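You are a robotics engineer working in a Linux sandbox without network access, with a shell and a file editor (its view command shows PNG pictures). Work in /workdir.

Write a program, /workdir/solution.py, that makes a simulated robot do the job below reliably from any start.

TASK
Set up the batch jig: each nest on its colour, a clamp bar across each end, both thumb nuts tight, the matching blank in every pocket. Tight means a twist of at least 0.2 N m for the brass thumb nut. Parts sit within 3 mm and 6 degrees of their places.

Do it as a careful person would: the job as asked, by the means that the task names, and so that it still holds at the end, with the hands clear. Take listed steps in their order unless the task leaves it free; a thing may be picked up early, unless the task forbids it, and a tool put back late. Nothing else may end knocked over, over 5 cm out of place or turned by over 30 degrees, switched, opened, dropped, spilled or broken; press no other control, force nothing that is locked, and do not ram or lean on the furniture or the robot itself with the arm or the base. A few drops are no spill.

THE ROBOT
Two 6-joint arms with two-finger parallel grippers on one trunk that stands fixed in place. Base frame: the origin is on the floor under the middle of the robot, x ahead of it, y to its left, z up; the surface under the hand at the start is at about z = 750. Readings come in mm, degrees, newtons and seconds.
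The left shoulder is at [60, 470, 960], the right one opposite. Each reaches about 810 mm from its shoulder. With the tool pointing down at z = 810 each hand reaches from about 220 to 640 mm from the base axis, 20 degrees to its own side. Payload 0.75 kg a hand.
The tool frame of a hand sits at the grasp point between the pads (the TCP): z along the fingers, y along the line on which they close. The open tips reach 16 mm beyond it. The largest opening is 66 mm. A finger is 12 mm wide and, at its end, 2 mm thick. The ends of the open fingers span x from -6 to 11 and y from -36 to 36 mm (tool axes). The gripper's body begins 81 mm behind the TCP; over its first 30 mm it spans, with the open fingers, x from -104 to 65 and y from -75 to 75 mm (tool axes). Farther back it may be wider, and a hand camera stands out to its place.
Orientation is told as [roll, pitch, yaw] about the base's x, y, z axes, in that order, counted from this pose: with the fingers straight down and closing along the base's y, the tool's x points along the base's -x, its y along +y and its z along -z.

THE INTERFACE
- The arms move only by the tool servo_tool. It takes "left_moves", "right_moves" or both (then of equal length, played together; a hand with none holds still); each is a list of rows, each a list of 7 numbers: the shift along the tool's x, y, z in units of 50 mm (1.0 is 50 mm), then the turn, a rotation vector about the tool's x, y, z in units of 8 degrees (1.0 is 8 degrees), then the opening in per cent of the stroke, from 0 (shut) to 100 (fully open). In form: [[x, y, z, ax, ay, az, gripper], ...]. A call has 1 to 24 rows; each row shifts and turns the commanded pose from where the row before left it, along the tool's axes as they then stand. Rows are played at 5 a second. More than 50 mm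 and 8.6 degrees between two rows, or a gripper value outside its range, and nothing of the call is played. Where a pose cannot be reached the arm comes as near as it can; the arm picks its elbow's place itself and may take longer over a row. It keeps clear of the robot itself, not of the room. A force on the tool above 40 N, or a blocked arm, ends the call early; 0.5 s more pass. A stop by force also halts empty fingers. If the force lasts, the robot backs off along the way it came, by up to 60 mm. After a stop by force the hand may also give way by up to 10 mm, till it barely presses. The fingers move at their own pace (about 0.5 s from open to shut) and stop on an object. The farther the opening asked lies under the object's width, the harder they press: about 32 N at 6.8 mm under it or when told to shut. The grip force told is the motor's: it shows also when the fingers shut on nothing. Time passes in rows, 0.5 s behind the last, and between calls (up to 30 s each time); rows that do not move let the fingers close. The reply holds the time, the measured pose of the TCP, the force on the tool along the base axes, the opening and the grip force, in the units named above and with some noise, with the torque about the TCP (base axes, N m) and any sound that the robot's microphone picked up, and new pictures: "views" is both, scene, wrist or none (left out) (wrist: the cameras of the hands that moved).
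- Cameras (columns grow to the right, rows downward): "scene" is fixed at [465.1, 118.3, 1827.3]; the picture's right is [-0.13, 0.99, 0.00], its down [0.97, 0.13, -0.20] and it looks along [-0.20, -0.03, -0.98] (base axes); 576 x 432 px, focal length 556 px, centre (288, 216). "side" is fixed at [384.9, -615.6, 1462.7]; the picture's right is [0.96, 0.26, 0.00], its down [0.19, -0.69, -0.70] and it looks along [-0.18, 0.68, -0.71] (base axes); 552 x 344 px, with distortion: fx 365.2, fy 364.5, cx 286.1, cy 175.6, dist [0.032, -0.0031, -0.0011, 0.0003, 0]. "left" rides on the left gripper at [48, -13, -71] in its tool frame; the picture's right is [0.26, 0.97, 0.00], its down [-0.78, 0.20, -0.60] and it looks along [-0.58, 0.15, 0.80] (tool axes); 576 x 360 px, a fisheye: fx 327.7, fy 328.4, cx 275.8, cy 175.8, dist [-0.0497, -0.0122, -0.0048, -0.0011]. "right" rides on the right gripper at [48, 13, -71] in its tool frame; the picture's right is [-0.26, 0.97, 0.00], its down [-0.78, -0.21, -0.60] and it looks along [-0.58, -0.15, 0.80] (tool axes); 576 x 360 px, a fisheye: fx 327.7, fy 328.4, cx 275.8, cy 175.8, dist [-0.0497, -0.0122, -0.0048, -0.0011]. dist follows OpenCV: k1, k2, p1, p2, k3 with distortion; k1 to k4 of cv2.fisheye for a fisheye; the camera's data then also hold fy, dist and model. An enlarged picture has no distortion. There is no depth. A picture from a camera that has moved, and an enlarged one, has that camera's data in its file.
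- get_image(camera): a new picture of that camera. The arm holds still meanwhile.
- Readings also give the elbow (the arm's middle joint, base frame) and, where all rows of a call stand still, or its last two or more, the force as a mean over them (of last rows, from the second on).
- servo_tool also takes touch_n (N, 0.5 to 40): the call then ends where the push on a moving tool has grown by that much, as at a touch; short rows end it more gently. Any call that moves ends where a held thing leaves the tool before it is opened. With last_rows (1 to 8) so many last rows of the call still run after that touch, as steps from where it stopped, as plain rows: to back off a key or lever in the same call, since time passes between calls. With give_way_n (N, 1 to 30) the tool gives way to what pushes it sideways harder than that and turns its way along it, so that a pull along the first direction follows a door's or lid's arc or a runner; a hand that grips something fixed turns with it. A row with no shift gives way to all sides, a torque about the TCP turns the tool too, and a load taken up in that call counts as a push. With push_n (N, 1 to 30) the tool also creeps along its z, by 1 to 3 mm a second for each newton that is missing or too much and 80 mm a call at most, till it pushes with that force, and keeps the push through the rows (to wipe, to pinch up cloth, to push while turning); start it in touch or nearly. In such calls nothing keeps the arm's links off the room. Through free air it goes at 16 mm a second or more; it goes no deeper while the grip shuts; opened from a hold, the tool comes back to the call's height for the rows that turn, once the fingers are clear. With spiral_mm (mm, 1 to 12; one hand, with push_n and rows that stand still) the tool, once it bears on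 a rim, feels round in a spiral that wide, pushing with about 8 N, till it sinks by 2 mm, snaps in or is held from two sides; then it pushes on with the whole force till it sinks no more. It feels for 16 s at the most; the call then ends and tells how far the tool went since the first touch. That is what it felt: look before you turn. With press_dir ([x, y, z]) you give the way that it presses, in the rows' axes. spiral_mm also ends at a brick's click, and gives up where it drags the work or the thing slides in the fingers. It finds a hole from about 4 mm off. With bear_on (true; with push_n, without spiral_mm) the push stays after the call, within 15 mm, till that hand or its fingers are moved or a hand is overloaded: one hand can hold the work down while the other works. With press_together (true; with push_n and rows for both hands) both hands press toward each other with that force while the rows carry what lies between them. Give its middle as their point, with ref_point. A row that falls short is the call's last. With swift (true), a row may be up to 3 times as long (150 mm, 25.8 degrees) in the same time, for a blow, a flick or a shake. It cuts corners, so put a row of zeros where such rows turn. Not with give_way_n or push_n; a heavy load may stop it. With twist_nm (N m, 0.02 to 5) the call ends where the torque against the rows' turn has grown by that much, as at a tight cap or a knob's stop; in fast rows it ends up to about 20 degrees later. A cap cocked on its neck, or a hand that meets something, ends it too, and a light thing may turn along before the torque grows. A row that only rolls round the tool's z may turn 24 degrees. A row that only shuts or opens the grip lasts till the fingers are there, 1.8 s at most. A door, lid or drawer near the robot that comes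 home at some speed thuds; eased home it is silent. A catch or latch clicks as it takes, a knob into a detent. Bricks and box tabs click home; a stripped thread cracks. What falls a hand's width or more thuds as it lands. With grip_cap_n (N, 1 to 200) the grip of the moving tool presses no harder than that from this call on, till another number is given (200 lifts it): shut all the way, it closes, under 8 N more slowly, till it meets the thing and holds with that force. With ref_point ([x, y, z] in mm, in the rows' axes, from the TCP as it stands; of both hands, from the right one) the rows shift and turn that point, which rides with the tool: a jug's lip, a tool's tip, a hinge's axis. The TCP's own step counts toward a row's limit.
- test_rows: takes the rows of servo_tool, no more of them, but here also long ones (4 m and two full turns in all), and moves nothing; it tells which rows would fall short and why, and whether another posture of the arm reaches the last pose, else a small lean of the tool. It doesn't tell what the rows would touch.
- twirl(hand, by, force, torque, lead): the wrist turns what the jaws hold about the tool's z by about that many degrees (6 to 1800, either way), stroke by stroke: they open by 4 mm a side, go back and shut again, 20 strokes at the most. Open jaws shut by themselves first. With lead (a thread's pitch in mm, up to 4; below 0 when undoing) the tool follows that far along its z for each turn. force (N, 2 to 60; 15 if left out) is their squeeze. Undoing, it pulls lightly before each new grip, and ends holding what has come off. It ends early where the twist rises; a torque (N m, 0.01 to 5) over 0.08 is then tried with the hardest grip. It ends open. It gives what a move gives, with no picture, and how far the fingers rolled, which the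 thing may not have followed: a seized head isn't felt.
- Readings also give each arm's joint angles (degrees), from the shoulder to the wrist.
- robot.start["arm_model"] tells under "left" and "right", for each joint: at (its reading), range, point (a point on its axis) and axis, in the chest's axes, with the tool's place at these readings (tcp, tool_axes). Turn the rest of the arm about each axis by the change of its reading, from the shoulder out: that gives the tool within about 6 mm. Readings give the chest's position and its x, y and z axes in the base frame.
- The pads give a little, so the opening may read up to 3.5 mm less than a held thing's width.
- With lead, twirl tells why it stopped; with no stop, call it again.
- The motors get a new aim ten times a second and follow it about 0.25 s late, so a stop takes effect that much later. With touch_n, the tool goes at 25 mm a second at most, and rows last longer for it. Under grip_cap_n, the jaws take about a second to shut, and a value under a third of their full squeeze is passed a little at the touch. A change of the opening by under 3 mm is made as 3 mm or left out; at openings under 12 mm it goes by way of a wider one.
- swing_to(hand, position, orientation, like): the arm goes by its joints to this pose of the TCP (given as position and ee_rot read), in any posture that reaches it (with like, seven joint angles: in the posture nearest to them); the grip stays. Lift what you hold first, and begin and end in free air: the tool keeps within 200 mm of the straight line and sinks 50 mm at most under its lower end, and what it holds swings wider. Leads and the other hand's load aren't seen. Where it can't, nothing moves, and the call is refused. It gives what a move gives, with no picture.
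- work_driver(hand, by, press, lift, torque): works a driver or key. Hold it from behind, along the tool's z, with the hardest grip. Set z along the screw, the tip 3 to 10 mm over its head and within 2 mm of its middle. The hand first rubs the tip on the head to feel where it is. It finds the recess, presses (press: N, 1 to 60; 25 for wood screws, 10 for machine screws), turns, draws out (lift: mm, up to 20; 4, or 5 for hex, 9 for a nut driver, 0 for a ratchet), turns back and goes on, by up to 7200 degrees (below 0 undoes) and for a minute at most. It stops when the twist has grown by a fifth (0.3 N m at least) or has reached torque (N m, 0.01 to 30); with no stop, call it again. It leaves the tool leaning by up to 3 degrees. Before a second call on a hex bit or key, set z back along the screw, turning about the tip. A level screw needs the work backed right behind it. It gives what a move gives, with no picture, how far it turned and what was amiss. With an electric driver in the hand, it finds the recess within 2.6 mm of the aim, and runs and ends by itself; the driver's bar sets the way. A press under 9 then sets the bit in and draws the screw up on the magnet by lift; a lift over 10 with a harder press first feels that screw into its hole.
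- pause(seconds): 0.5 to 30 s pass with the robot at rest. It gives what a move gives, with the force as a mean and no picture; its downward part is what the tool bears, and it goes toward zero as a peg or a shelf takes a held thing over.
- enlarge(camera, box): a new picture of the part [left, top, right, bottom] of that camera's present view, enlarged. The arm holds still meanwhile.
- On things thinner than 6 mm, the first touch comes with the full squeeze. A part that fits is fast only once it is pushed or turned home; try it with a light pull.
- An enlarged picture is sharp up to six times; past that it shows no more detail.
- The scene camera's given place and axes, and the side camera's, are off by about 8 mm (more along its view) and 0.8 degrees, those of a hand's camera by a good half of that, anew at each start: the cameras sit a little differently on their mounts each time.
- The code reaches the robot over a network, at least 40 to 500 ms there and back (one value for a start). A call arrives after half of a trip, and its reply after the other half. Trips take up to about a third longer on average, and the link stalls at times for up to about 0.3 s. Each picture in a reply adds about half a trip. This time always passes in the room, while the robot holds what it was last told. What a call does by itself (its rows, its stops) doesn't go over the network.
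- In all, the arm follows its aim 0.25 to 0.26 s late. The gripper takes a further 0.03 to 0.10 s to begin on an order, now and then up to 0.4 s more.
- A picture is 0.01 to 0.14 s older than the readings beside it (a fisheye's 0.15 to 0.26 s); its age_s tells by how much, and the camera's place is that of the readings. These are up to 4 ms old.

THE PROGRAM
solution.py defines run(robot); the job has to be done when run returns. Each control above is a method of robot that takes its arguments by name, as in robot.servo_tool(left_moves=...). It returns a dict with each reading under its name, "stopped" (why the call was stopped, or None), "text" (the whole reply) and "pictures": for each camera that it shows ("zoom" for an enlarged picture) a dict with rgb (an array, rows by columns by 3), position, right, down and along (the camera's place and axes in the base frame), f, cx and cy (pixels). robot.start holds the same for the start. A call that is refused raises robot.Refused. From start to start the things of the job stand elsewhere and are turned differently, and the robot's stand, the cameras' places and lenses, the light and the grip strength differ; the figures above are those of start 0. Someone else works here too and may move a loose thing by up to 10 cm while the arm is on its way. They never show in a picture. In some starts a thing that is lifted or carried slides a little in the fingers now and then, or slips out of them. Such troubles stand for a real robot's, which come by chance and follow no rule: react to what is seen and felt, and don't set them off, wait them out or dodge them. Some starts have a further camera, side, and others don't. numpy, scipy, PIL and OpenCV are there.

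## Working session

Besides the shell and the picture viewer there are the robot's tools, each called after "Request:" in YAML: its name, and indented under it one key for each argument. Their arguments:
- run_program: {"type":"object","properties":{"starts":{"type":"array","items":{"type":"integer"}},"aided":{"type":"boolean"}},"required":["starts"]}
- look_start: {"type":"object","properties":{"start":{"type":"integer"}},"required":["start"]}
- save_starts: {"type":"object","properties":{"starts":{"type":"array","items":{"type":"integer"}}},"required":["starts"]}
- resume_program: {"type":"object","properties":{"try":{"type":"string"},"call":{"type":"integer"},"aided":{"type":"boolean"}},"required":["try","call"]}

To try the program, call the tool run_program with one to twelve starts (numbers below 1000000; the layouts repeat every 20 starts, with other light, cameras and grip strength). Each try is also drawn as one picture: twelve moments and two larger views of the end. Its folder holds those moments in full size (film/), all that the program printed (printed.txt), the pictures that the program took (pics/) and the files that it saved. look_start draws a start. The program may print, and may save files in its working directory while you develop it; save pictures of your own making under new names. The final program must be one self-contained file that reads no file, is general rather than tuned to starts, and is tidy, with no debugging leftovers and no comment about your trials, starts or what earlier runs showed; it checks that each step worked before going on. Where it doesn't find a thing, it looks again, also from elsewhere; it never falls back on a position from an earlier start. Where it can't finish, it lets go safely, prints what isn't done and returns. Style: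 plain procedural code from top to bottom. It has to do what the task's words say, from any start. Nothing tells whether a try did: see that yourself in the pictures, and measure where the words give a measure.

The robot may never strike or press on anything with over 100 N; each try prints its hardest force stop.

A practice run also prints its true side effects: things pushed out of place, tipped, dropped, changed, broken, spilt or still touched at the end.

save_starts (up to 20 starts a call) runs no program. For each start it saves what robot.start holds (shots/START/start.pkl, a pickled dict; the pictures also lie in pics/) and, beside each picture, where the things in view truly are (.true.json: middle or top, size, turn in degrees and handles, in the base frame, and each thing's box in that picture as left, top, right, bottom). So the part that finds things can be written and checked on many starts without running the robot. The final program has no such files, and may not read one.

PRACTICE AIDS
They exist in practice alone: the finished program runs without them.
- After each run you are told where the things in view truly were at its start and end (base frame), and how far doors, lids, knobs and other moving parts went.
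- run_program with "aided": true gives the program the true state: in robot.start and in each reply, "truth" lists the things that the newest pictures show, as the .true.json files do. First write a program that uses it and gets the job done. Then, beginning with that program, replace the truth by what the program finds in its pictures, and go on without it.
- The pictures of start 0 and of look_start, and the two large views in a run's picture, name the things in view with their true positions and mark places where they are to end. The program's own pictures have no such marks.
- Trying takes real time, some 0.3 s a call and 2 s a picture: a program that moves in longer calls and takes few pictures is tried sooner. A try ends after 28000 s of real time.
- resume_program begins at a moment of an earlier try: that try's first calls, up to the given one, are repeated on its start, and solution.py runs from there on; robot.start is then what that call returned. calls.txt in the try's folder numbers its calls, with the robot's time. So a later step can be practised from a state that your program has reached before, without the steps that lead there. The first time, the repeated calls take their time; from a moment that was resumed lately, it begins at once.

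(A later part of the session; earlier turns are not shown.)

Request:
run_program:
  starts: [1016,1007,1019,1005,1000,1002,1009,1011,1013,1014,1018,1036]

```text
start 1016: the program ran to its end; ended at 1168 s after 838 calls; force stops 0; side effects: none; picture: runs/054_start1016/film.png
truly, at the start (base frame, mm): jig plate middle [440.0, 190.0, 771.0], turned -90.0 degrees; red nest middle [414.0, 429.0, 755.0], turned 7.0 degrees; brass seal middle [389.0, -10.0, 762.0], turned -2.0 degrees; brass seal middle [372.0, -75.0, 762.0], turned -53.0 degrees; brass seal middle [323.0, 139.0, 762.0], turned 24.0 degrees; blue nest middle [427.0, 513.0, 755.0], turned -3.0 degrees; aluminium cube middle [312.0, -54.0, 762.0], turned 134.0 degrees; aluminium cube middle [309.0, 206.0, 762.0], turned -32.0 degrees; aluminium cube middle [369.0, -213.0, 762.0], turned 135.0 degrees; green nest middle [438.0, 343.0, 755.0], turned 2.0 degrees; copper hexagon middle [508.0, 1.0, 762.0], turned -165.0 degrees; copper hexagon middle [294.0, -1.0, 762.0], turned 136.0 degrees; copper hexagon middle [444.0, 27.0, 762.0], turned 110.0 degrees; clamp bar middle [473.0, -97.0, 755.0], turned -110.0 degrees; clamp bar middle [510.0, -288.0, 755.0], turned -102.0 degrees; brass thumb nut middle [294.0, -143.0, 760.0], turned 178.0 degrees
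truly, at the end (base frame, mm): jig plate middle [440.0, 190.0, 771.0], turned -90.0 degrees; red nest middle [395.0, 190.0, 769.0], turned -90.0 degrees; brass seal middle [395.0, 143.0, 776.0], turned 21.0 degrees; brass seal middle [395.0, 190.0, 776.0], turned -91.0 degrees; brass seal middle [395.0, 237.0, 776.0], turned 58.0 degrees; blue nest middle [440.0, 190.0, 769.0], turned -90.0 degrees; aluminium cube middle [440.0, 143.0, 776.0], turned 90.0 degrees; aluminium cube middle [440.0, 237.0, 776.0], turned -90.0 degrees; aluminium cube middle [440.0, 190.0, 776.0], turned -179.0 degrees; green nest middle [485.0, 190.0, 769.0], turned -90.0 degrees; copper hexagon middle [485.0, 143.0, 776.0], turned 150.0 degrees; copper hexagon middle [484.0, 237.0, 776.0], turned 90.0 degrees; copper hexagon middle [485.0, 190.0, 776.0], turned 91.0 degrees; clamp bar middle [440.0, 106.0, 779.0], turned 0.0 degrees; clamp bar middle [440.0, 274.0, 779.0], turned -180.0 degrees; brass thumb nut middle [440.0, 274.0, 794.0], turned 101.0 degrees
The jig is set up.

start 1007: the program ran to its end; ended at 1484 s after 1221 calls; force stops 0; side effects: none; picture: runs/054_start1007/film.png
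truly, at the start (base frame, mm): jig plate middle [440.0, 40.0, 771.0], turned -90.0 degrees; red nest middle [419.0, 315.0, 755.0], turned 4.0 degrees; brass seal middle [391.0, -125.0, 762.0], turned 21.0 degrees; brass seal middle [513.0, -435.0, 762.0], turned -25.0 degrees; brass seal middle [452.0, -219.0, 762.0], turned -88.0 degrees; blue nest middle [387.0, 390.0, 755.0], turned 5.0 degrees; aluminium cube middle [421.0, -405.0, 762.0], turned -172.0 degrees; aluminium cube middle [309.0, -355.0, 762.0], turned 6.0 degrees; aluminium cube middle [377.0, -213.0, 762.0], turned 43.0 degrees; green nest middle [423.0, 217.0, 755.0], turned 1.0 degrees; copper hexagon middle [314.0, -164.0, 762.0], turned -22.0 degrees; copper hexagon middle [327.0, -63.0, 762.0], turned -151.0 degrees; copper hexagon middle [367.0, -408.0, 762.0], turned 76.0 degrees; clamp bar middle [461.0, -286.0, 755.0], turned -9.0 degrees; clamp bar middle [460.0, -349.0, 755.0], turned 18.0 degrees; brass thumb nut middle [314.0, -258.0, 760.0], turned -172.0 degrees
truly, at the end (base frame, mm): jig plate middle [438.0, 41.0, 771.0], turned -89.0 degrees; red nest middle [393.0, 41.0, 769.0], turned -89.0 degrees; brass seal middle [394.0, 41.0, 776.0], turned -87.0 degrees; brass seal middle [393.0, 88.0, 776.0], turned 52.0 degrees; brass seal middle [394.0, -6.0, 776.0], turned -54.0 degrees; blue nest middle [439.0, 41.0, 769.0], turned -89.0 degrees; aluminium cube middle [438.0, 42.0, 776.0], turned 91.0 degrees; aluminium cube middle [438.0, 88.0, 776.0], turned -179.0 degrees; aluminium cube middle [440.0, -5.0, 776.0], turned 91.0 degrees; green nest middle [483.0, 42.0, 769.0], turned 91.0 degrees; copper hexagon middle [482.0, 89.0, 776.0], turned -29.0 degrees; copper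 hexagon middle [483.0, -5.0, 776.0], turned -149.0 degrees; copper hexagon middle [483.0, 43.0, 776.0], turned -89.0 degrees; clamp bar middle [437.0, 125.0, 779.0], turned -179.0 degrees; clamp bar middle [440.0, -43.0, 779.0], turned -179.0 degrees; brass thumb nut middle [440.0, -43.0, 794.0], turned -122.0 degrees
Looking again: the bar is not where it was
Looking again: the right arm was stopped in row 6 (right hand): the held thing left the tool; the commanded pose is now the measured one
Looking again: the right arm was stopped (right hand): the held thing left the tool; the commanded pose is now the measured one
Looking again: the left arm was stopped (left hand): the held thing left the tool; the commanded pose is now the measured one
Looking again: the left arm was stopped (left hand): the held thing left the tool; the commanded pose is now the measured one
Looking again: the left arm was stopped (left hand): the held thing left the tool; the commanded pose is now the measured one
Looking again: the right arm was stopped in row 7 (right hand): the held thing left the tool; the commanded pose is now the measured one
Looking again: the right arm was stopped (right hand): the held thing left the tool; the commanded pose is now the measured one
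The jig is set up.

start 1019: the program ran to its end; ended at 1029 s after 919 calls; force stops 0; side effects: none; picture: runs/054_start1019/film.png
truly, at the start (base frame, mm): jig plate middle [490.0, -10.0, 771.0], turned -90.0 degrees; red nest middle [442.0, 235.0, 755.0], turned 4.0 degrees; brass seal middle [362.0, -44.0, 762.0], turned -93.0 degrees; brass seal middle [403.0, -365.0, 762.0], turned -108.0 degrees; brass seal middle [499.0, -528.0, 762.0], turned 42.0 degrees; blue nest middle [458.0, 321.0, 755.0], turned 6.0 degrees; aluminium cube middle [347.0, 72.0, 762.0], turned 130.0 degrees; aluminium cube middle [427.0, -199.0, 762.0], turned -32.0 degrees; aluminium cube middle [364.0, -218.0, 762.0], turned 3.0 degrees; green nest middle [462.0, 163.0, 755.0], turned -1.0 degrees; copper hexagon middle [367.0, -438.0, 762.0], turned 172.0 degrees; copper hexagon middle [449.0, -272.0, 762.0], turned -14.0 degrees; copper hexagon middle [541.0, -196.0, 762.0], turned 100.0 degrees; clamp bar middle [510.0, -347.0, 755.0], turned -5.0 degrees; clamp bar middle [512.0, -390.0, 755.0], turned -4.0 degrees; brass thumb nut middle [375.0, -148.0, 760.0], turned -62.0 degrees
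truly, at the end (base frame, mm): jig plate middle [490.0, -10.0, 771.0], turned -90.0 degrees; red nest middle [445.0, -10.0, 769.0], turned 90.0 degrees; brass seal middle [445.0, 36.0, 776.0], turned -86.0 degrees; brass seal middle [445.0, -10.0, 776.0], turned 21.0 degrees; brass seal middle [445.0, -57.0, 776.0], turned 93.0 degrees; blue nest middle [490.0, -10.0, 769.0], turned 90.0 degrees; aluminium cube middle [490.0, -10.0, 776.0], turned -179.0 degrees; aluminium cube middle [490.0, -57.0, 776.0], turned 0.0 degrees; aluminium cube middle [490.0, 37.0, 776.0], turned 180.0 degrees; green nest middle [535.0, -10.0, 769.0], turned -90.0 degrees; copper hexagon middle [536.0, -11.0, 776.0], turned 90.0 degrees; copper hexagon middle [536.0, 36.0, 776.0], turned -150.0 degrees; copper hexagon middle [535.0, -58.0, 776.0], turned -150.0 degrees; clamp bar middle [490.0, 74.0, 779.0], turned -180.0 degrees; clamp bar middle [490.0, -94.0, 779.0], turned 0.0 degrees; brass thumb nut middle [490.0, -94.0, 794.0], turned -62.0 degrees
Looking again: the cube is not where it was
The jig is set up.

start 1005: the program ran to its end; ended at 1401 s after 1196 calls; force stops 0; side effects: none; picture: runs/054_start1005/film.png
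truly, at the start (base frame, mm): jig plate middle [540.0, 40.0, 771.0], turned -90.0 degrees; red nest middle [528.0, 290.0, 755.0], turned 1.0 degrees; brass seal middle [546.0, -190.0, 762.0], turned 145.0 degrees; brass seal middle [416.0, 142.0, 762.0], turned -108.0 degrees; brass seal middle [467.0, -176.0, 762.0], turned 37.0 degrees; blue nest middle [502.0, 377.0, 755.0], turned 176.0 degrees; aluminium cube middle [415.0, -17.0, 762.0], turned -13.0 degrees; aluminium cube middle [439.0, -274.0, 762.0], turned -36.0 degrees; aluminium cube middle [413.0, 57.0, 762.0], turned -11.0 degrees; green nest middle [511.0, 209.0, 755.0], turned -1.0 degrees; copper hexagon middle [583.0, -486.0, 762.0], turned 24.0 degrees; copper hexagon middle [398.0, -95.0, 762.0], turned 166.0 degrees; copper hexagon middle [494.0, -246.0, 762.0], turned -3.0 degrees; clamp bar middle [526.0, -332.0, 755.0], turned -5.0 degrees; clamp bar middle [465.0, -388.0, 755.0], turned -179.0 degrees; brass thumb nut middle [414.0, -174.0, 760.0], turned -156.0 degrees
truly, at the end (base frame, mm): jig plate middle [539.0, 40.0, 771.0], turned -90.0 degrees; red nest middle [495.0, 40.0, 769.0], turned 90.0 degrees; brass seal middle [495.0, -7.0, 776.0], turned 156.0 degrees; brass seal middle [495.0, 87.0, 776.0], turned -114.0 degrees; brass seal middle [495.0, 40.0, 776.0], turned -69.0 degrees; blue nest middle [540.0, 39.0, 769.0], turned -90.0 degrees; aluminium cube middle [540.0, 86.0, 776.0], turned 0.0 degrees; aluminium cube middle [539.0, -8.0, 776.0], turned -90.0 degrees; aluminium cube middle [540.0, 39.0, 776.0], turned 179.0 degrees; green nest middle [584.0, 40.0, 769.0], turned -90.0 degrees; copper hexagon middle [584.0, -8.0, 776.0], turned -29.0 degrees; copper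 hexagon middle [585.0, 86.0, 776.0], turned -150.0 degrees; copper hexagon middle [584.0, 39.0, 776.0], turned 29.0 degrees; clamp bar middle [540.0, 123.0, 779.0], turned 180.0 degrees; clamp bar middle [539.0, -44.0, 779.0], turned 0.0 degrees; brass thumb nut middle [539.0, -44.0, 794.0], turned 134.0 degrees
The jig is set up.

start 1000: the program ran to its end; ended at 1173 s after 931 calls; force stops 0; side effects: none; picture: runs/054_start1000/film.png
truly, at the start (base frame, mm): jig plate middle [440.0, 190.0, 771.0], turned -90.0 degrees; red nest middle [387.0, 433.0, 755.0], turned 2.0 degrees; brass seal middle [340.0, 32.0, 762.0], turned 48.0 degrees; brass seal middle [305.0, -242.0, 762.0], turned -84.0 degrees; brass seal middle [451.0, -235.0, 762.0], turned 89.0 degrees; blue nest middle [427.0, 521.0, 755.0], turned -4.0 degrees; aluminium cube middle [340.0, -122.0, 762.0], turned -159.0 degrees; aluminium cube middle [355.0, -295.0, 762.0], turned -92.0 degrees; aluminium cube middle [315.0, -173.0, 762.0], turned 86.0 degrees; green nest middle [404.0, 363.0, 755.0], turned -3.0 degrees; copper hexagon middle [394.0, 3.0, 762.0], turned -178.0 degrees; copper hexagon middle [343.0, -38.0, 762.0], turned -83.0 degrees; copper hexagon middle [444.0, 14.0, 762.0], turned 176.0 degrees; clamp bar middle [467.0, -120.0, 755.0], turned 15.0 degrees; clamp bar middle [453.0, -179.0, 755.0], turned 6.0 degrees; brass thumb nut middle [325.0, 114.0, 760.0], turned -112.0 degrees
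truly, at the end (base frame, mm): jig plate middle [440.0, 190.0, 771.0], turned -90.0 degrees; red nest middle [395.0, 190.0, 769.0], turned -90.0 degrees; brass seal middle [395.0, 237.0, 776.0], turned 76.0 degrees; brass seal middle [395.0, 189.0, 776.0], turned -46.0 degrees; brass seal middle [395.0, 142.0, 776.0], turned 134.0 degrees; blue nest middle [440.0, 190.0, 769.0], turned -90.0 degrees; aluminium cube middle [440.0, 237.0, 776.0], turned -1.0 degrees; aluminium cube middle [440.0, 189.0, 776.0], turned 0.0 degrees; aluminium cube middle [439.0, 142.0, 776.0], turned 0.0 degrees; green nest middle [485.0, 190.0, 769.0], turned -90.0 degrees; copper hexagon middle [485.0, 237.0, 776.0], turned 89.0 degrees; copper hexagon middle [485.0, 143.0, 776.0], turned -90.0 degrees; copper hexagon middle [485.0, 190.0, 776.0], turned 151.0 degrees; clamp bar middle [439.0, 106.0, 779.0], turned 180.0 degrees; clamp bar middle [440.0, 274.0, 779.0], turned -180.0 degrees; brass thumb nut middle [440.0, 274.0, 794.0], turned -110.0 degrees
The jig is set up.

start 1002: the program ran to its end; ended at 1275 s after 1008 calls; force stops 0; side effects: none; picture: runs/054_start1002/film.png
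truly, at the start (base frame, mm): jig plate middle [490.0, 190.0, 771.0], turned -90.0 degrees; red nest middle [472.0, 430.0, 755.0], turned 7.0 degrees; brass seal middle [356.0, 162.0, 762.0], turned -42.0 degrees; brass seal middle [415.0, -126.0, 762.0], turned -73.0 degrees; brass seal middle [485.0, -41.0, 762.0], turned 176.0 degrees; blue nest middle [468.0, 509.0, 755.0], turned -6.0 degrees; aluminium cube middle [429.0, -42.0, 762.0], turned 129.0 degrees; aluminium cube middle [480.0, -251.0, 762.0], turned 135.0 degrees; aluminium cube middle [363.0, 211.0, 762.0], turned -178.0 degrees; green nest middle [458.0, 349.0, 755.0], turned 2.0 degrees; copper hexagon middle [531.0, -43.0, 762.0], turned 94.0 degrees; copper hexagon middle [500.0, 14.0, 762.0], turned 37.0 degrees; copper hexagon middle [526.0, -277.0, 762.0], turned 96.0 degrees; clamp bar middle [519.0, -119.0, 755.0], turned -2.0 degrees; clamp bar middle [472.0, -182.0, 755.0], turned -8.0 degrees; brass thumb nut middle [380.0, 67.0, 760.0], turned -103.0 degrees
truly, at the end (base frame, mm): jig plate middle [490.0, 190.0, 771.0], turned -90.0 degrees; red nest middle [445.0, 189.0, 769.0], turned -90.0 degrees; brass seal middle [445.0, 236.0, 776.0], turned 67.0 degrees; brass seal middle [445.0, 189.0, 776.0], turned 74.0 degrees; brass seal middle [445.0, 142.0, 776.0], turned -38.0 degrees; blue nest middle [489.0, 190.0, 769.0], turned -90.0 degrees; aluminium cube middle [489.0, 143.0, 776.0], turned 90.0 degrees; aluminium cube middle [489.0, 191.0, 776.0], turned 180.0 degrees; aluminium cube middle [489.0, 238.0, 776.0], turned 180.0 degrees; green nest middle [535.0, 190.0, 769.0], turned -90.0 degrees; copper hexagon middle [536.0, 190.0, 776.0], turned 90.0 degrees; copper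 hexagon middle [535.0, 237.0, 776.0], turned 150.0 degrees; copper hexagon middle [535.0, 143.0, 776.0], turned 150.0 degrees; clamp bar middle [490.0, 274.0, 779.0], turned 180.0 degrees; clamp bar middle [489.0, 106.0, 779.0], turned 0.0 degrees; brass thumb nut middle [490.0, 274.0, 794.0], turned -103.0 degrees
Looking again: the seal is not where it was
The jig is set up.

start 1009: the program ran to its end; ended at 1214 s after 965 calls; force stops 0; side effects: none; picture: runs/054_start1009/film.png
truly, at the start (base frame, mm): jig plate middle [490.0, 140.0, 771.0], turned -90.0 degrees; red nest middle [477.0, 380.0, 755.0], turned 3.0 degrees; brass seal middle [396.0, -156.0, 762.0], turned -164.0 degrees; brass seal middle [360.0, 127.0, 762.0], turned -50.0 degrees; brass seal middle [396.0, -362.0, 762.0], turned 155.0 degrees; blue nest middle [473.0, 460.0, 755.0], turned 1.0 degrees; aluminium cube middle [383.0, -24.0, 762.0], turned 39.0 degrees; aluminium cube middle [373.0, 48.0, 762.0], turned -163.0 degrees; aluminium cube middle [460.0, -23.0, 762.0], turned -59.0 degrees; green nest middle [476.0, 317.0, 755.0], turned -1.0 degrees; copper hexagon middle [512.0, -145.0, 762.0], turned 100.0 degrees; copper hexagon middle [343.0, -93.0, 762.0], turned -139.0 degrees; copper hexagon middle [441.0, -101.0, 762.0], turned -10.0 degrees; clamp bar middle [516.0, -194.0, 755.0], turned 3.0 degrees; clamp bar middle [502.0, -307.0, 755.0], turned -50.0 degrees; brass thumb nut middle [492.0, -77.0, 760.0], turned -45.0 degrees
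truly, at the end (base frame, mm): jig plate middle [489.0, 140.0, 771.0], turned -90.0 degrees; red nest middle [444.0, 140.0, 769.0], turned -90.0 degrees; brass seal middle [444.0, 187.0, 776.0], turned -118.0 degrees; brass seal middle [445.0, 93.0, 776.0], turned -45.0 degrees; brass seal middle [444.0, 140.0, 776.0], turned -137.0 degrees; blue nest middle [489.0, 140.0, 769.0], turned -90.0 degrees; aluminium cube middle [489.0, 93.0, 776.0], turned 0.0 degrees; aluminium cube middle [490.0, 187.0, 776.0], turned -180.0 degrees; aluminium cube middle [490.0, 140.0, 776.0], turned 0.0 degrees; green nest middle [535.0, 140.0, 769.0], turned 90.0 degrees; copper hexagon middle [535.0, 140.0, 776.0], turned 90.0 degrees; copper hexagon middle [535.0, 93.0, 776.0], turned -150.0 degrees; copper hexagon middle [535.0, 187.0, 776.0], turned -29.0 degrees; clamp bar middle [489.0, 224.0, 779.0], turned 0.0 degrees; clamp bar middle [490.0, 56.0, 779.0], turned -180.0 degrees; brass thumb nut middle [490.0, 56.0, 794.0], turned -113.0 degrees
The jig is set up.

start 1011: the program ran to its end; ended at 1321 s after 994 calls; force stops 0; side effects: none; picture: runs/054_start1011/film.png
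truly, at the start (base frame, mm): jig plate middle [490.0, 40.0, 771.0], turned -90.0 degrees; red nest middle [452.0, 291.0, 755.0], turned 0.0 degrees; brass seal middle [541.0, -222.0, 762.0], turned -95.0 degrees; brass seal middle [379.0, 36.0, 762.0], turned 173.0 degrees; brass seal middle [386.0, -337.0, 762.0], turned -70.0 degrees; blue nest middle [465.0, 367.0, 755.0], turned -8.0 degrees; aluminium cube middle [451.0, -220.0, 762.0], turned -165.0 degrees; aluminium cube middle [439.0, -166.0, 762.0], turned -179.0 degrees; aluminium cube middle [513.0, -175.0, 762.0], turned -41.0 degrees; green nest middle [445.0, 207.0, 755.0], turned -172.0 degrees; copper hexagon middle [458.0, -105.0, 762.0], turned 4.0 degrees; copper hexagon middle [359.0, -210.0, 762.0], turned -26.0 degrees; copper hexagon middle [451.0, -410.0, 762.0], turned -40.0 degrees; clamp bar middle [505.0, -274.0, 755.0], turned 4.0 degrees; clamp bar middle [486.0, -351.0, 755.0], turned 12.0 degrees; brass thumb nut middle [370.0, -77.0, 760.0], turned 70.0 degrees
truly, at the end (base frame, mm): jig plate middle [490.0, 40.0, 771.0], turned -90.0 degrees; red nest middle [445.0, 40.0, 769.0], turned -90.0 degrees; brass seal middle [445.0, -7.0, 776.0], turned -59.0 degrees; brass seal middle [446.0, 87.0, 776.0], turned 157.0 degrees; brass seal middle [445.0, 40.0, 776.0], turned -144.0 degrees; blue nest middle [490.0, 40.0, 769.0], turned 90.0 degrees; aluminium cube middle [490.0, 87.0, 776.0], turned -90.0 degrees; aluminium cube middle [490.0, 41.0, 776.0], turned 180.0 degrees; aluminium cube middle [490.0, -7.0, 776.0], turned -90.0 degrees; green nest middle [535.0, 40.0, 769.0], turned 90.0 degrees; copper hexagon middle [535.0, -7.0, 776.0], turned -90.0 degrees; copper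 hexagon middle [535.0, 41.0, 776.0], turned 30.0 degrees; copper hexagon middle [535.0, 87.0, 776.0], turned 30.0 degrees; clamp bar middle [489.0, -44.0, 779.0], turned 0.0 degrees; clamp bar middle [490.0, 124.0, 779.0], turned 0.0 degrees; brass thumb nut middle [490.0, -44.0, 794.0], turned 52.0 degrees
The jig is set up.

start 1013: the program ran to its end; ended at 1101 s after 934 calls; force stops 0; side effects: none; picture: runs/054_start1013/film.png
truly, at the start (base frame, mm): jig plate middle [440.0, 90.0, 771.0], turned -90.0 degrees; red nest middle [405.0, 322.0, 755.0], turned 0.0 degrees; brass seal middle [318.0, 192.0, 762.0], turned 24.0 degrees; brass seal middle [329.0, -121.0, 762.0], turned 106.0 degrees; brass seal middle [310.0, 19.0, 762.0], turned 130.0 degrees; blue nest middle [426.0, 408.0, 755.0], turned -8.0 degrees; aluminium cube middle [324.0, -223.0, 762.0], turned 94.0 degrees; aluminium cube middle [495.0, -112.0, 762.0], turned -103.0 degrees; aluminium cube middle [507.0, -352.0, 762.0], turned 45.0 degrees; green nest middle [442.0, 251.0, 755.0], turned 2.0 degrees; copper hexagon middle [389.0, -104.0, 762.0], turned -128.0 degrees; copper hexagon middle [321.0, -35.0, 762.0], turned -159.0 degrees; copper hexagon middle [388.0, -165.0, 762.0], turned 125.0 degrees; clamp bar middle [457.0, -242.0, 755.0], turned 3.0 degrees; clamp bar middle [378.0, -387.0, 755.0], turned -82.0 degrees; brass thumb nut middle [482.0, -189.0, 760.0], turned 84.0 degrees
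truly, at the end (base frame, mm): jig plate middle [440.0, 90.0, 771.0], turned -90.0 degrees; red nest middle [395.0, 90.0, 769.0], turned -90.0 degrees; brass seal middle [395.0, 136.0, 776.0], turned 23.0 degrees; brass seal middle [395.0, 90.0, 777.0], turned -134.0 degrees; brass seal middle [395.0, 42.0, 776.0], turned 157.0 degrees; blue nest middle [439.0, 90.0, 769.0], turned -90.0 degrees; aluminium cube middle [439.0, 43.0, 776.0], turned -90.0 degrees; aluminium cube middle [439.0, 90.0, 776.0], turned 0.0 degrees; aluminium cube middle [439.0, 137.0, 776.0], turned 0.0 degrees; green nest middle [485.0, 90.0, 769.0], turned -90.0 degrees; copper hexagon middle [485.0, 137.0, 776.0], turned -31.0 degrees; copper hexagon middle [485.0, 44.0, 776.0], turned -90.0 degrees; copper hexagon middle [484.0, 90.0, 776.0], turned 90.0 degrees; clamp bar middle [440.0, 6.0, 779.0], turned 0.0 degrees; clamp bar middle [440.0, 174.0, 779.0], turned 180.0 degrees; brass thumb nut middle [439.0, 6.0, 794.0], turned 83.0 degrees
The jig is set up.

start 1014: the program ran to its end; ended at 1174 s after 878 calls; force stops 0; side effects: none; picture: runs/054_start1014/film.png
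truly, at the start (base frame, mm): jig plate middle [340.0, 190.0, 771.0], turned -90.0 degrees; red nest middle [311.0, 439.0, 755.0], turned -2.0 degrees; brass seal middle [228.0, 231.0, 762.0], turned -12.0 degrees; brass seal middle [254.0, -27.0, 762.0], turned 107.0 degrees; brass seal middle [306.0, 40.0, 762.0], turned 171.0 degrees; blue nest middle [322.0, 523.0, 755.0], turned -2.0 degrees; aluminium cube middle [386.0, -262.0, 762.0], turned -56.0 degrees; aluminium cube middle [213.0, 104.0, 762.0], turned -40.0 degrees; aluminium cube middle [235.0, 34.0, 762.0], turned -155.0 degrees; green nest middle [301.0, 363.0, 755.0], turned 0.0 degrees; copper hexagon middle [382.0, -160.0, 762.0], turned -1.0 degrees; copper hexagon middle [225.0, -83.0, 762.0], turned 17.0 degrees; copper hexagon middle [391.0, -10.0, 762.0], turned 33.0 degrees; clamp bar middle [327.0, -91.0, 755.0], turned 106.0 degrees; clamp bar middle [222.0, -247.0, 755.0], turned -76.0 degrees; brass thumb nut middle [332.0, -229.0, 760.0], turned 87.0 degrees
truly, at the end (base frame, mm): jig plate middle [340.0, 190.0, 771.0], turned -90.0 degrees; red nest middle [294.0, 190.0, 769.0], turned -90.0 degrees; brass seal middle [294.0, 143.0, 776.0], turned -46.0 degrees; brass seal middle [295.0, 236.0, 776.0], turned 118.0 degrees; brass seal middle [295.0, 190.0, 776.0], turned 90.0 degrees; blue nest middle [340.0, 190.0, 769.0], turned 90.0 degrees; aluminium cube middle [340.0, 142.0, 776.0], turned 89.0 degrees; aluminium cube middle [340.0, 190.0, 776.0], turned 1.0 degrees; aluminium cube middle [340.0, 237.0, 776.0], turned -90.0 degrees; green nest middle [385.0, 190.0, 769.0], turned -90.0 degrees; copper hexagon middle [385.0, 142.0, 776.0], turned -30.0 degrees; copper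 hexagon middle [385.0, 190.0, 776.0], turned 90.0 degrees; copper hexagon middle [385.0, 236.0, 776.0], turned -91.0 degrees; clamp bar middle [340.0, 274.0, 779.0], turned 0.0 degrees; clamp bar middle [340.0, 106.0, 779.0], turned -180.0 degrees; brass thumb nut middle [340.0, 106.0, 794.0], turned -177.0 degrees
Looking again: the left arm was stopped (left hand): the held thing left the tool; the commanded pose is now the measured one
The jig is set up.

start 1018: the program ran to its end; ended at 1790 s after 1294 calls; force stops 0; side effects: none; picture: runs/054_start1018/film.png
truly, at the start (base frame, mm): jig plate middle [440.0, 140.0, 771.0], turned -90.0 degrees; red nest middle [421.0, 378.0, 755.0], turned -6.0 degrees; brass seal middle [373.0, -25.0, 762.0], turned 96.0 degrees; brass seal middle [300.0, -207.0, 762.0], turned -108.0 degrees; brass seal middle [504.0, -54.0, 762.0], turned 169.0 degrees; blue nest middle [428.0, 451.0, 755.0], turned 2.0 degrees; aluminium cube middle [358.0, -347.0, 762.0], turned 104.0 degrees; aluminium cube middle [313.0, 3.0, 762.0], turned -139.0 degrees; aluminium cube middle [311.0, 217.0, 762.0], turned 56.0 degrees; green nest middle [390.0, 308.0, 755.0], turned -1.0 degrees; copper hexagon middle [356.0, -83.0, 762.0], turned -172.0 degrees; copper hexagon middle [334.0, -295.0, 762.0], turned -167.0 degrees; copper hexagon middle [482.0, -127.0, 762.0], turned -100.0 degrees; clamp bar middle [466.0, -199.0, 755.0], turned 0.0 degrees; clamp bar middle [361.0, -145.0, 755.0], turned -10.0 degrees; brass thumb nut middle [315.0, 65.0, 760.0], turned 82.0 degrees
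truly, at the end (base frame, mm): jig plate middle [440.0, 140.0, 771.0], turned -90.0 degrees; red nest middle [395.0, 140.0, 769.0], turned -90.0 degrees; brass seal middle [395.0, 186.0, 776.0], turned 89.0 degrees; brass seal middle [395.0, 140.0, 776.0], turned 142.0 degrees; brass seal middle [395.0, 92.0, 776.0], turned -114.0 degrees; blue nest middle [440.0, 140.0, 769.0], turned -91.0 degrees; aluminium cube middle [440.0, 93.0, 776.0], turned -90.0 degrees; aluminium cube middle [440.0, 187.0, 776.0], turned 179.0 degrees; aluminium cube middle [440.0, 139.0, 776.0], turned 179.0 degrees; green nest middle [485.0, 140.0, 769.0], turned -90.0 degrees; copper hexagon middle [485.0, 186.0, 776.0], turned -30.0 degrees; copper hexagon middle [484.0, 93.0, 776.0], turned -150.0 degrees; copper hexagon middle [485.0, 140.0, 776.0], turned -90.0 degrees; clamp bar middle [440.0, 223.0, 779.0], turned 180.0 degrees; clamp bar middle [440.0, 56.0, 779.0], turned -180.0 degrees; brass thumb nut middle [440.0, 224.0, 794.0], turned 97.0 degrees
Looking again: the right arm was stopped in row 8 (right hand): the held thing left the tool; the commanded pose is now the measured one
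Looking again: the right arm was stopped in row 9 (right hand): the held thing left the tool; the commanded pose is now the measured one
Looking again: the nut is not where it was
Looking again: the nut is not where it was
Looking again: the left arm was stopped (left hand): the held thing left the tool; the commanded pose is now the measured one
Looking again: the right arm was stopped in row 1 (right hand): the held thing left the tool; the commanded pose is now the measured one
Looking again: the right arm was stopped (right hand): the held thing left the tool; the commanded pose is now the measured one
The jig is set up.

start 1036: the program ran to its end; ended at 1004 s after 882 calls; force stops 0; side effects: none; picture: runs/054_start1036/film.png
truly, at the start (base frame, mm): jig plate middle [440.0, 190.0, 771.0], turned -90.0 degrees; red nest middle [414.0, 429.0, 755.0], turned 7.0 degrees; brass seal middle [389.0, -10.0, 762.0], turned -2.0 degrees; brass seal middle [372.0, -75.0, 762.0], turned -53.0 degrees; brass seal middle [323.0, 139.0, 762.0], turned 24.0 degrees; blue nest middle [427.0, 513.0, 755.0], turned -3.0 degrees; aluminium cube middle [312.0, -54.0, 762.0], turned 134.0 degrees; aluminium cube middle [309.0, 206.0, 762.0], turned -32.0 degrees; aluminium cube middle [369.0, -213.0, 762.0], turned 135.0 degrees; green nest middle [438.0, 343.0, 755.0], turned 2.0 degrees; copper hexagon middle [508.0, 1.0, 762.0], turned -165.0 degrees; copper hexagon middle [294.0, -1.0, 762.0], turned 136.0 degrees; copper hexagon middle [444.0, 27.0, 762.0], turned 110.0 degrees; clamp bar middle [473.0, -97.0, 755.0], turned -110.0 degrees; clamp bar middle [510.0, -288.0, 755.0], turned -102.0 degrees; brass thumb nut middle [294.0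, -143.0, 760.0], turned 178.0 degrees
truly, at the end (base frame, mm): jig plate middle [440.0, 190.0, 771.0], turned -90.0 degrees; red nest middle [395.0, 189.0, 769.0], turned -90.0 degrees; brass seal middle [395.0, 142.0, 777.0], turned 1.0 degrees; brass seal middle [395.0, 189.0, 776.0], turned -91.0 degrees; brass seal middle [395.0, 236.0, 776.0], turned 59.0 degrees; blue nest middle [440.0, 190.0, 769.0], turned -90.0 degrees; aluminium cube middle [439.0, 143.0, 776.0], turned 179.0 degrees; aluminium cube middle [441.0, 236.0, 776.0], turned -90.0 degrees; aluminium cube middle [440.0, 190.0, 776.0], turned 180.0 degrees; green nest middle [485.0, 189.0, 769.0], turned -90.0 degrees; copper hexagon middle [485.0, 142.0, 776.0], turned 90.0 degrees; copper hexagon middle [486.0, 236.0, 776.0], turned 90.0 degrees; copper hexagon middle [485.0, 189.0, 776.0], turned 91.0 degrees; clamp bar middle [440.0, 106.0, 779.0], turned 0.0 degrees; clamp bar middle [440.0, 274.0, 779.0], turned 0.0 degrees; brass thumb nut middle [440.0, 274.0, 794.0], turned 102.0 degrees
Looking again: the left arm was stopped (left hand): the held thing left the tool; the commanded pose is now the measured one
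Looking again: the hexagon is not where it was
The jig is set up.
```

```bash
cd /workdir && cmp solution.py dev/jig_054.py && echo "solution = jig_054" && python tools/ends.py 054 && ls -la view/ends.png && cat tools/ends.py && grep -c "held thing left" runs/054_start*/printed.txt
```

```text
solution = jig_054
-rw-r--r-- 1 agent agent 2785200 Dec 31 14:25 view/ends.png
import glob,os,sys,cv2,numpy as np
tiles=[]
for d in sorted(glob.glob('/workdir/runs/%s_start*'%sys.argv[1])):
    ps=sorted(glob.glob(d+'/pics/*.png'),key=lambda p:int(os.path.basename(p).split('_')[0]))
    im=cv2.imread(ps[-1])
    im=cv2.resize(im[0:200,150:430],None,fx=1.7,fy=1.7,interpolation=cv2.INTER_CUBIC)
    cv2.putText(im,d[-3:]+' '+os.path.basename(ps[-1]),(5,20),0,0.6,(0,255,255),2)
    tiles.append(im)
while len(tiles)%4: tiles.append(tiles[0]*0)
cv2.imwrite('/workdir/view/ends.png',np.vstack([np.hstack(tiles[i:i+4]) for i in range(0,len(tiles),4)]))
runs/054_start1000/printed.txt:0
runs/054_start1002/printed.txt:0
runs/054_start1005/printed.txt:0
runs/054_start1007/printed.txt:7
runs/054_start1009/printed.txt:0
runs/054_start1011/printed.txt:0
runs/054_start1013/printed.txt:0
runs/054_start1014/printed.txt:1
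runs/054_start1016/printed.txt:0
runs/054_start1018/printed.txt:5
runs/054_start1019/printed.txt:0
runs/054_start1036/printed.txt:1
```

View /workdir/view/ends.png

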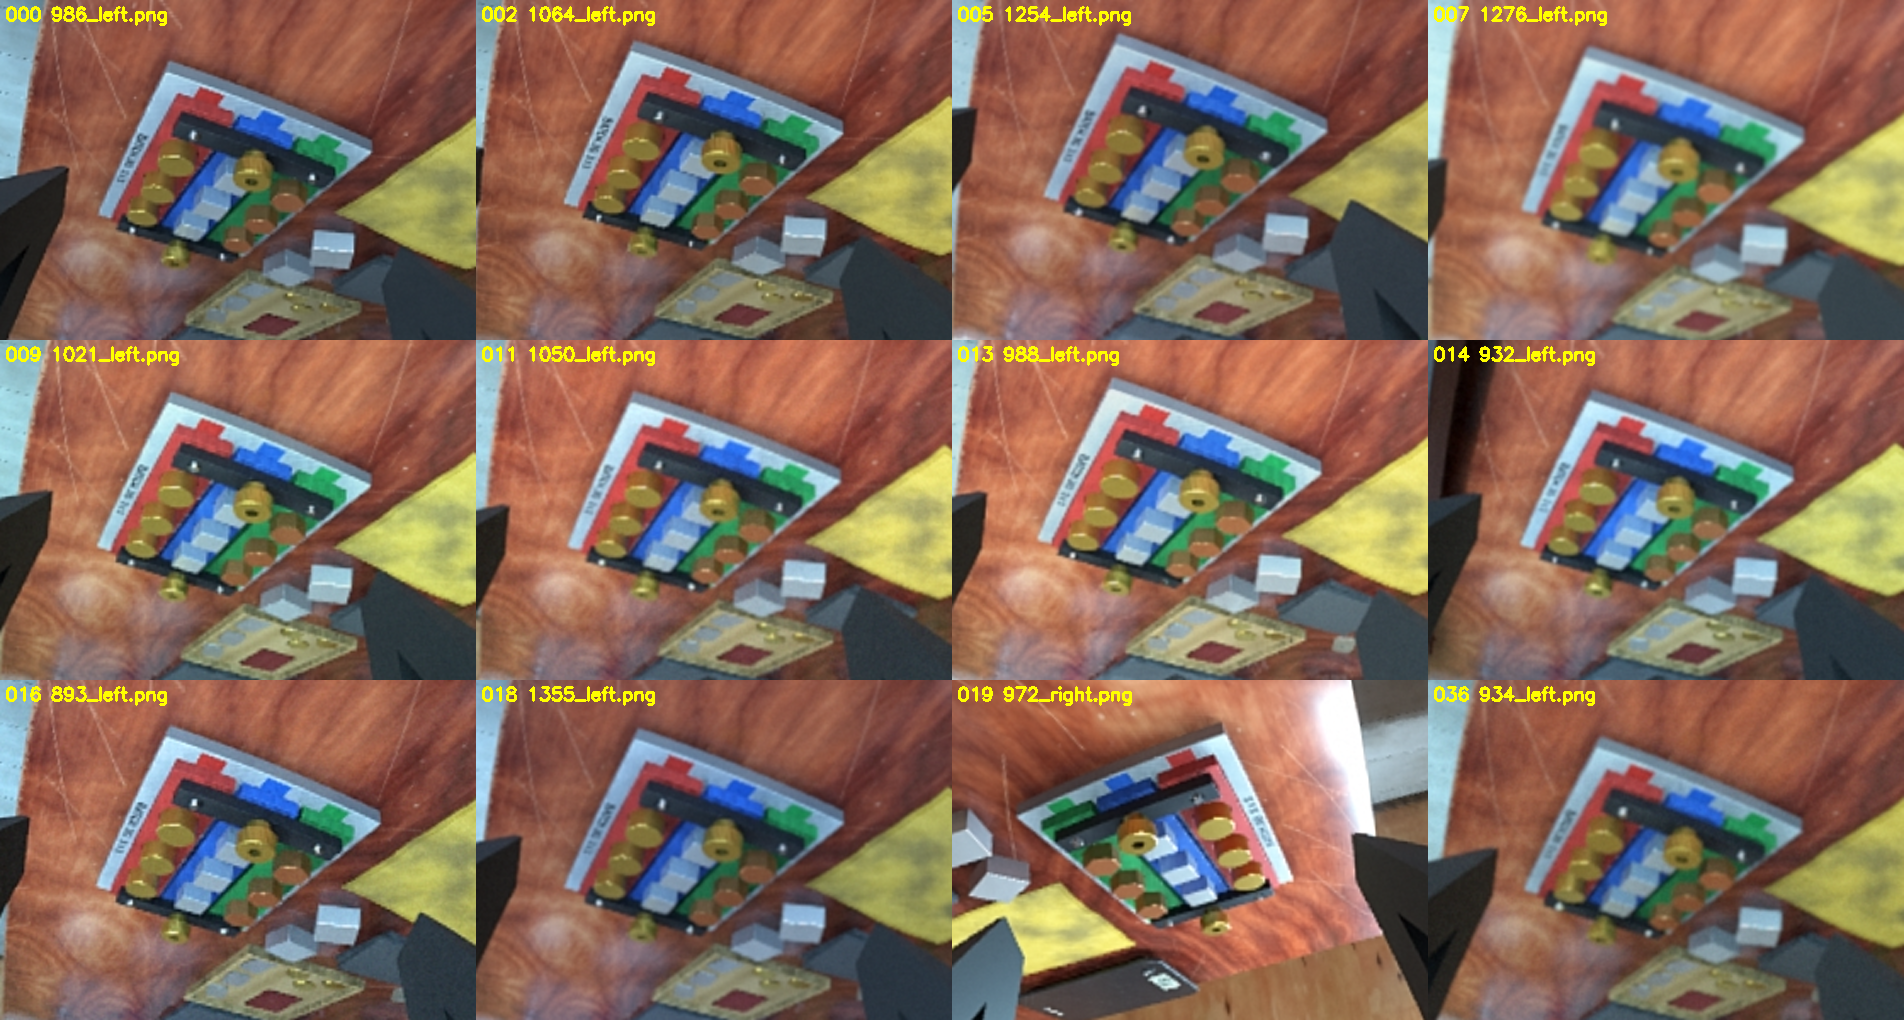

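```bash
cd /workdir && cmp solution.py dev/jig_054.py && grep -n "^import\|^from" solution.py; echo "-- file access / debug / trial words:"; grep -n -i "open(\|imread\|imwrite\|pickle\|truth\|np\.load\|np\.save\|debug\|todo\|trial\|start [0-9]" solution.py; echo "-- prints:"; grep -n "print(" solution.py; awk 'length>120' solution.py | wc -l; mkdir -p /tmp/chk && cp solution.py /tmp/chk/ && cd /tmp/chk && python -c "import solution; print(callable(solution.run))"
```

```text
7:import contextlib
8:import functools
9:import itertools
10:from types import SimpleNamespace as Record
12:import cv2
13:import numpy as np
14:from numpy.linalg import inv, norm
15:from scipy.optimize import least_squares
16:from scipy.spatial import ConvexHull
17:from scipy.spatial.transform import Rotation
-- file access / debug / trial words:
926:    """Look at the jig from several postures and learn how the readings differ from the truth."""
-- prints:
1845:            print('While tidying up:', reason)
1861:            print('Looking again:', reason)
1866:    print('Not done: ' + ', '.join(undone) if undone else 'The jig is set up.')
0
True
```

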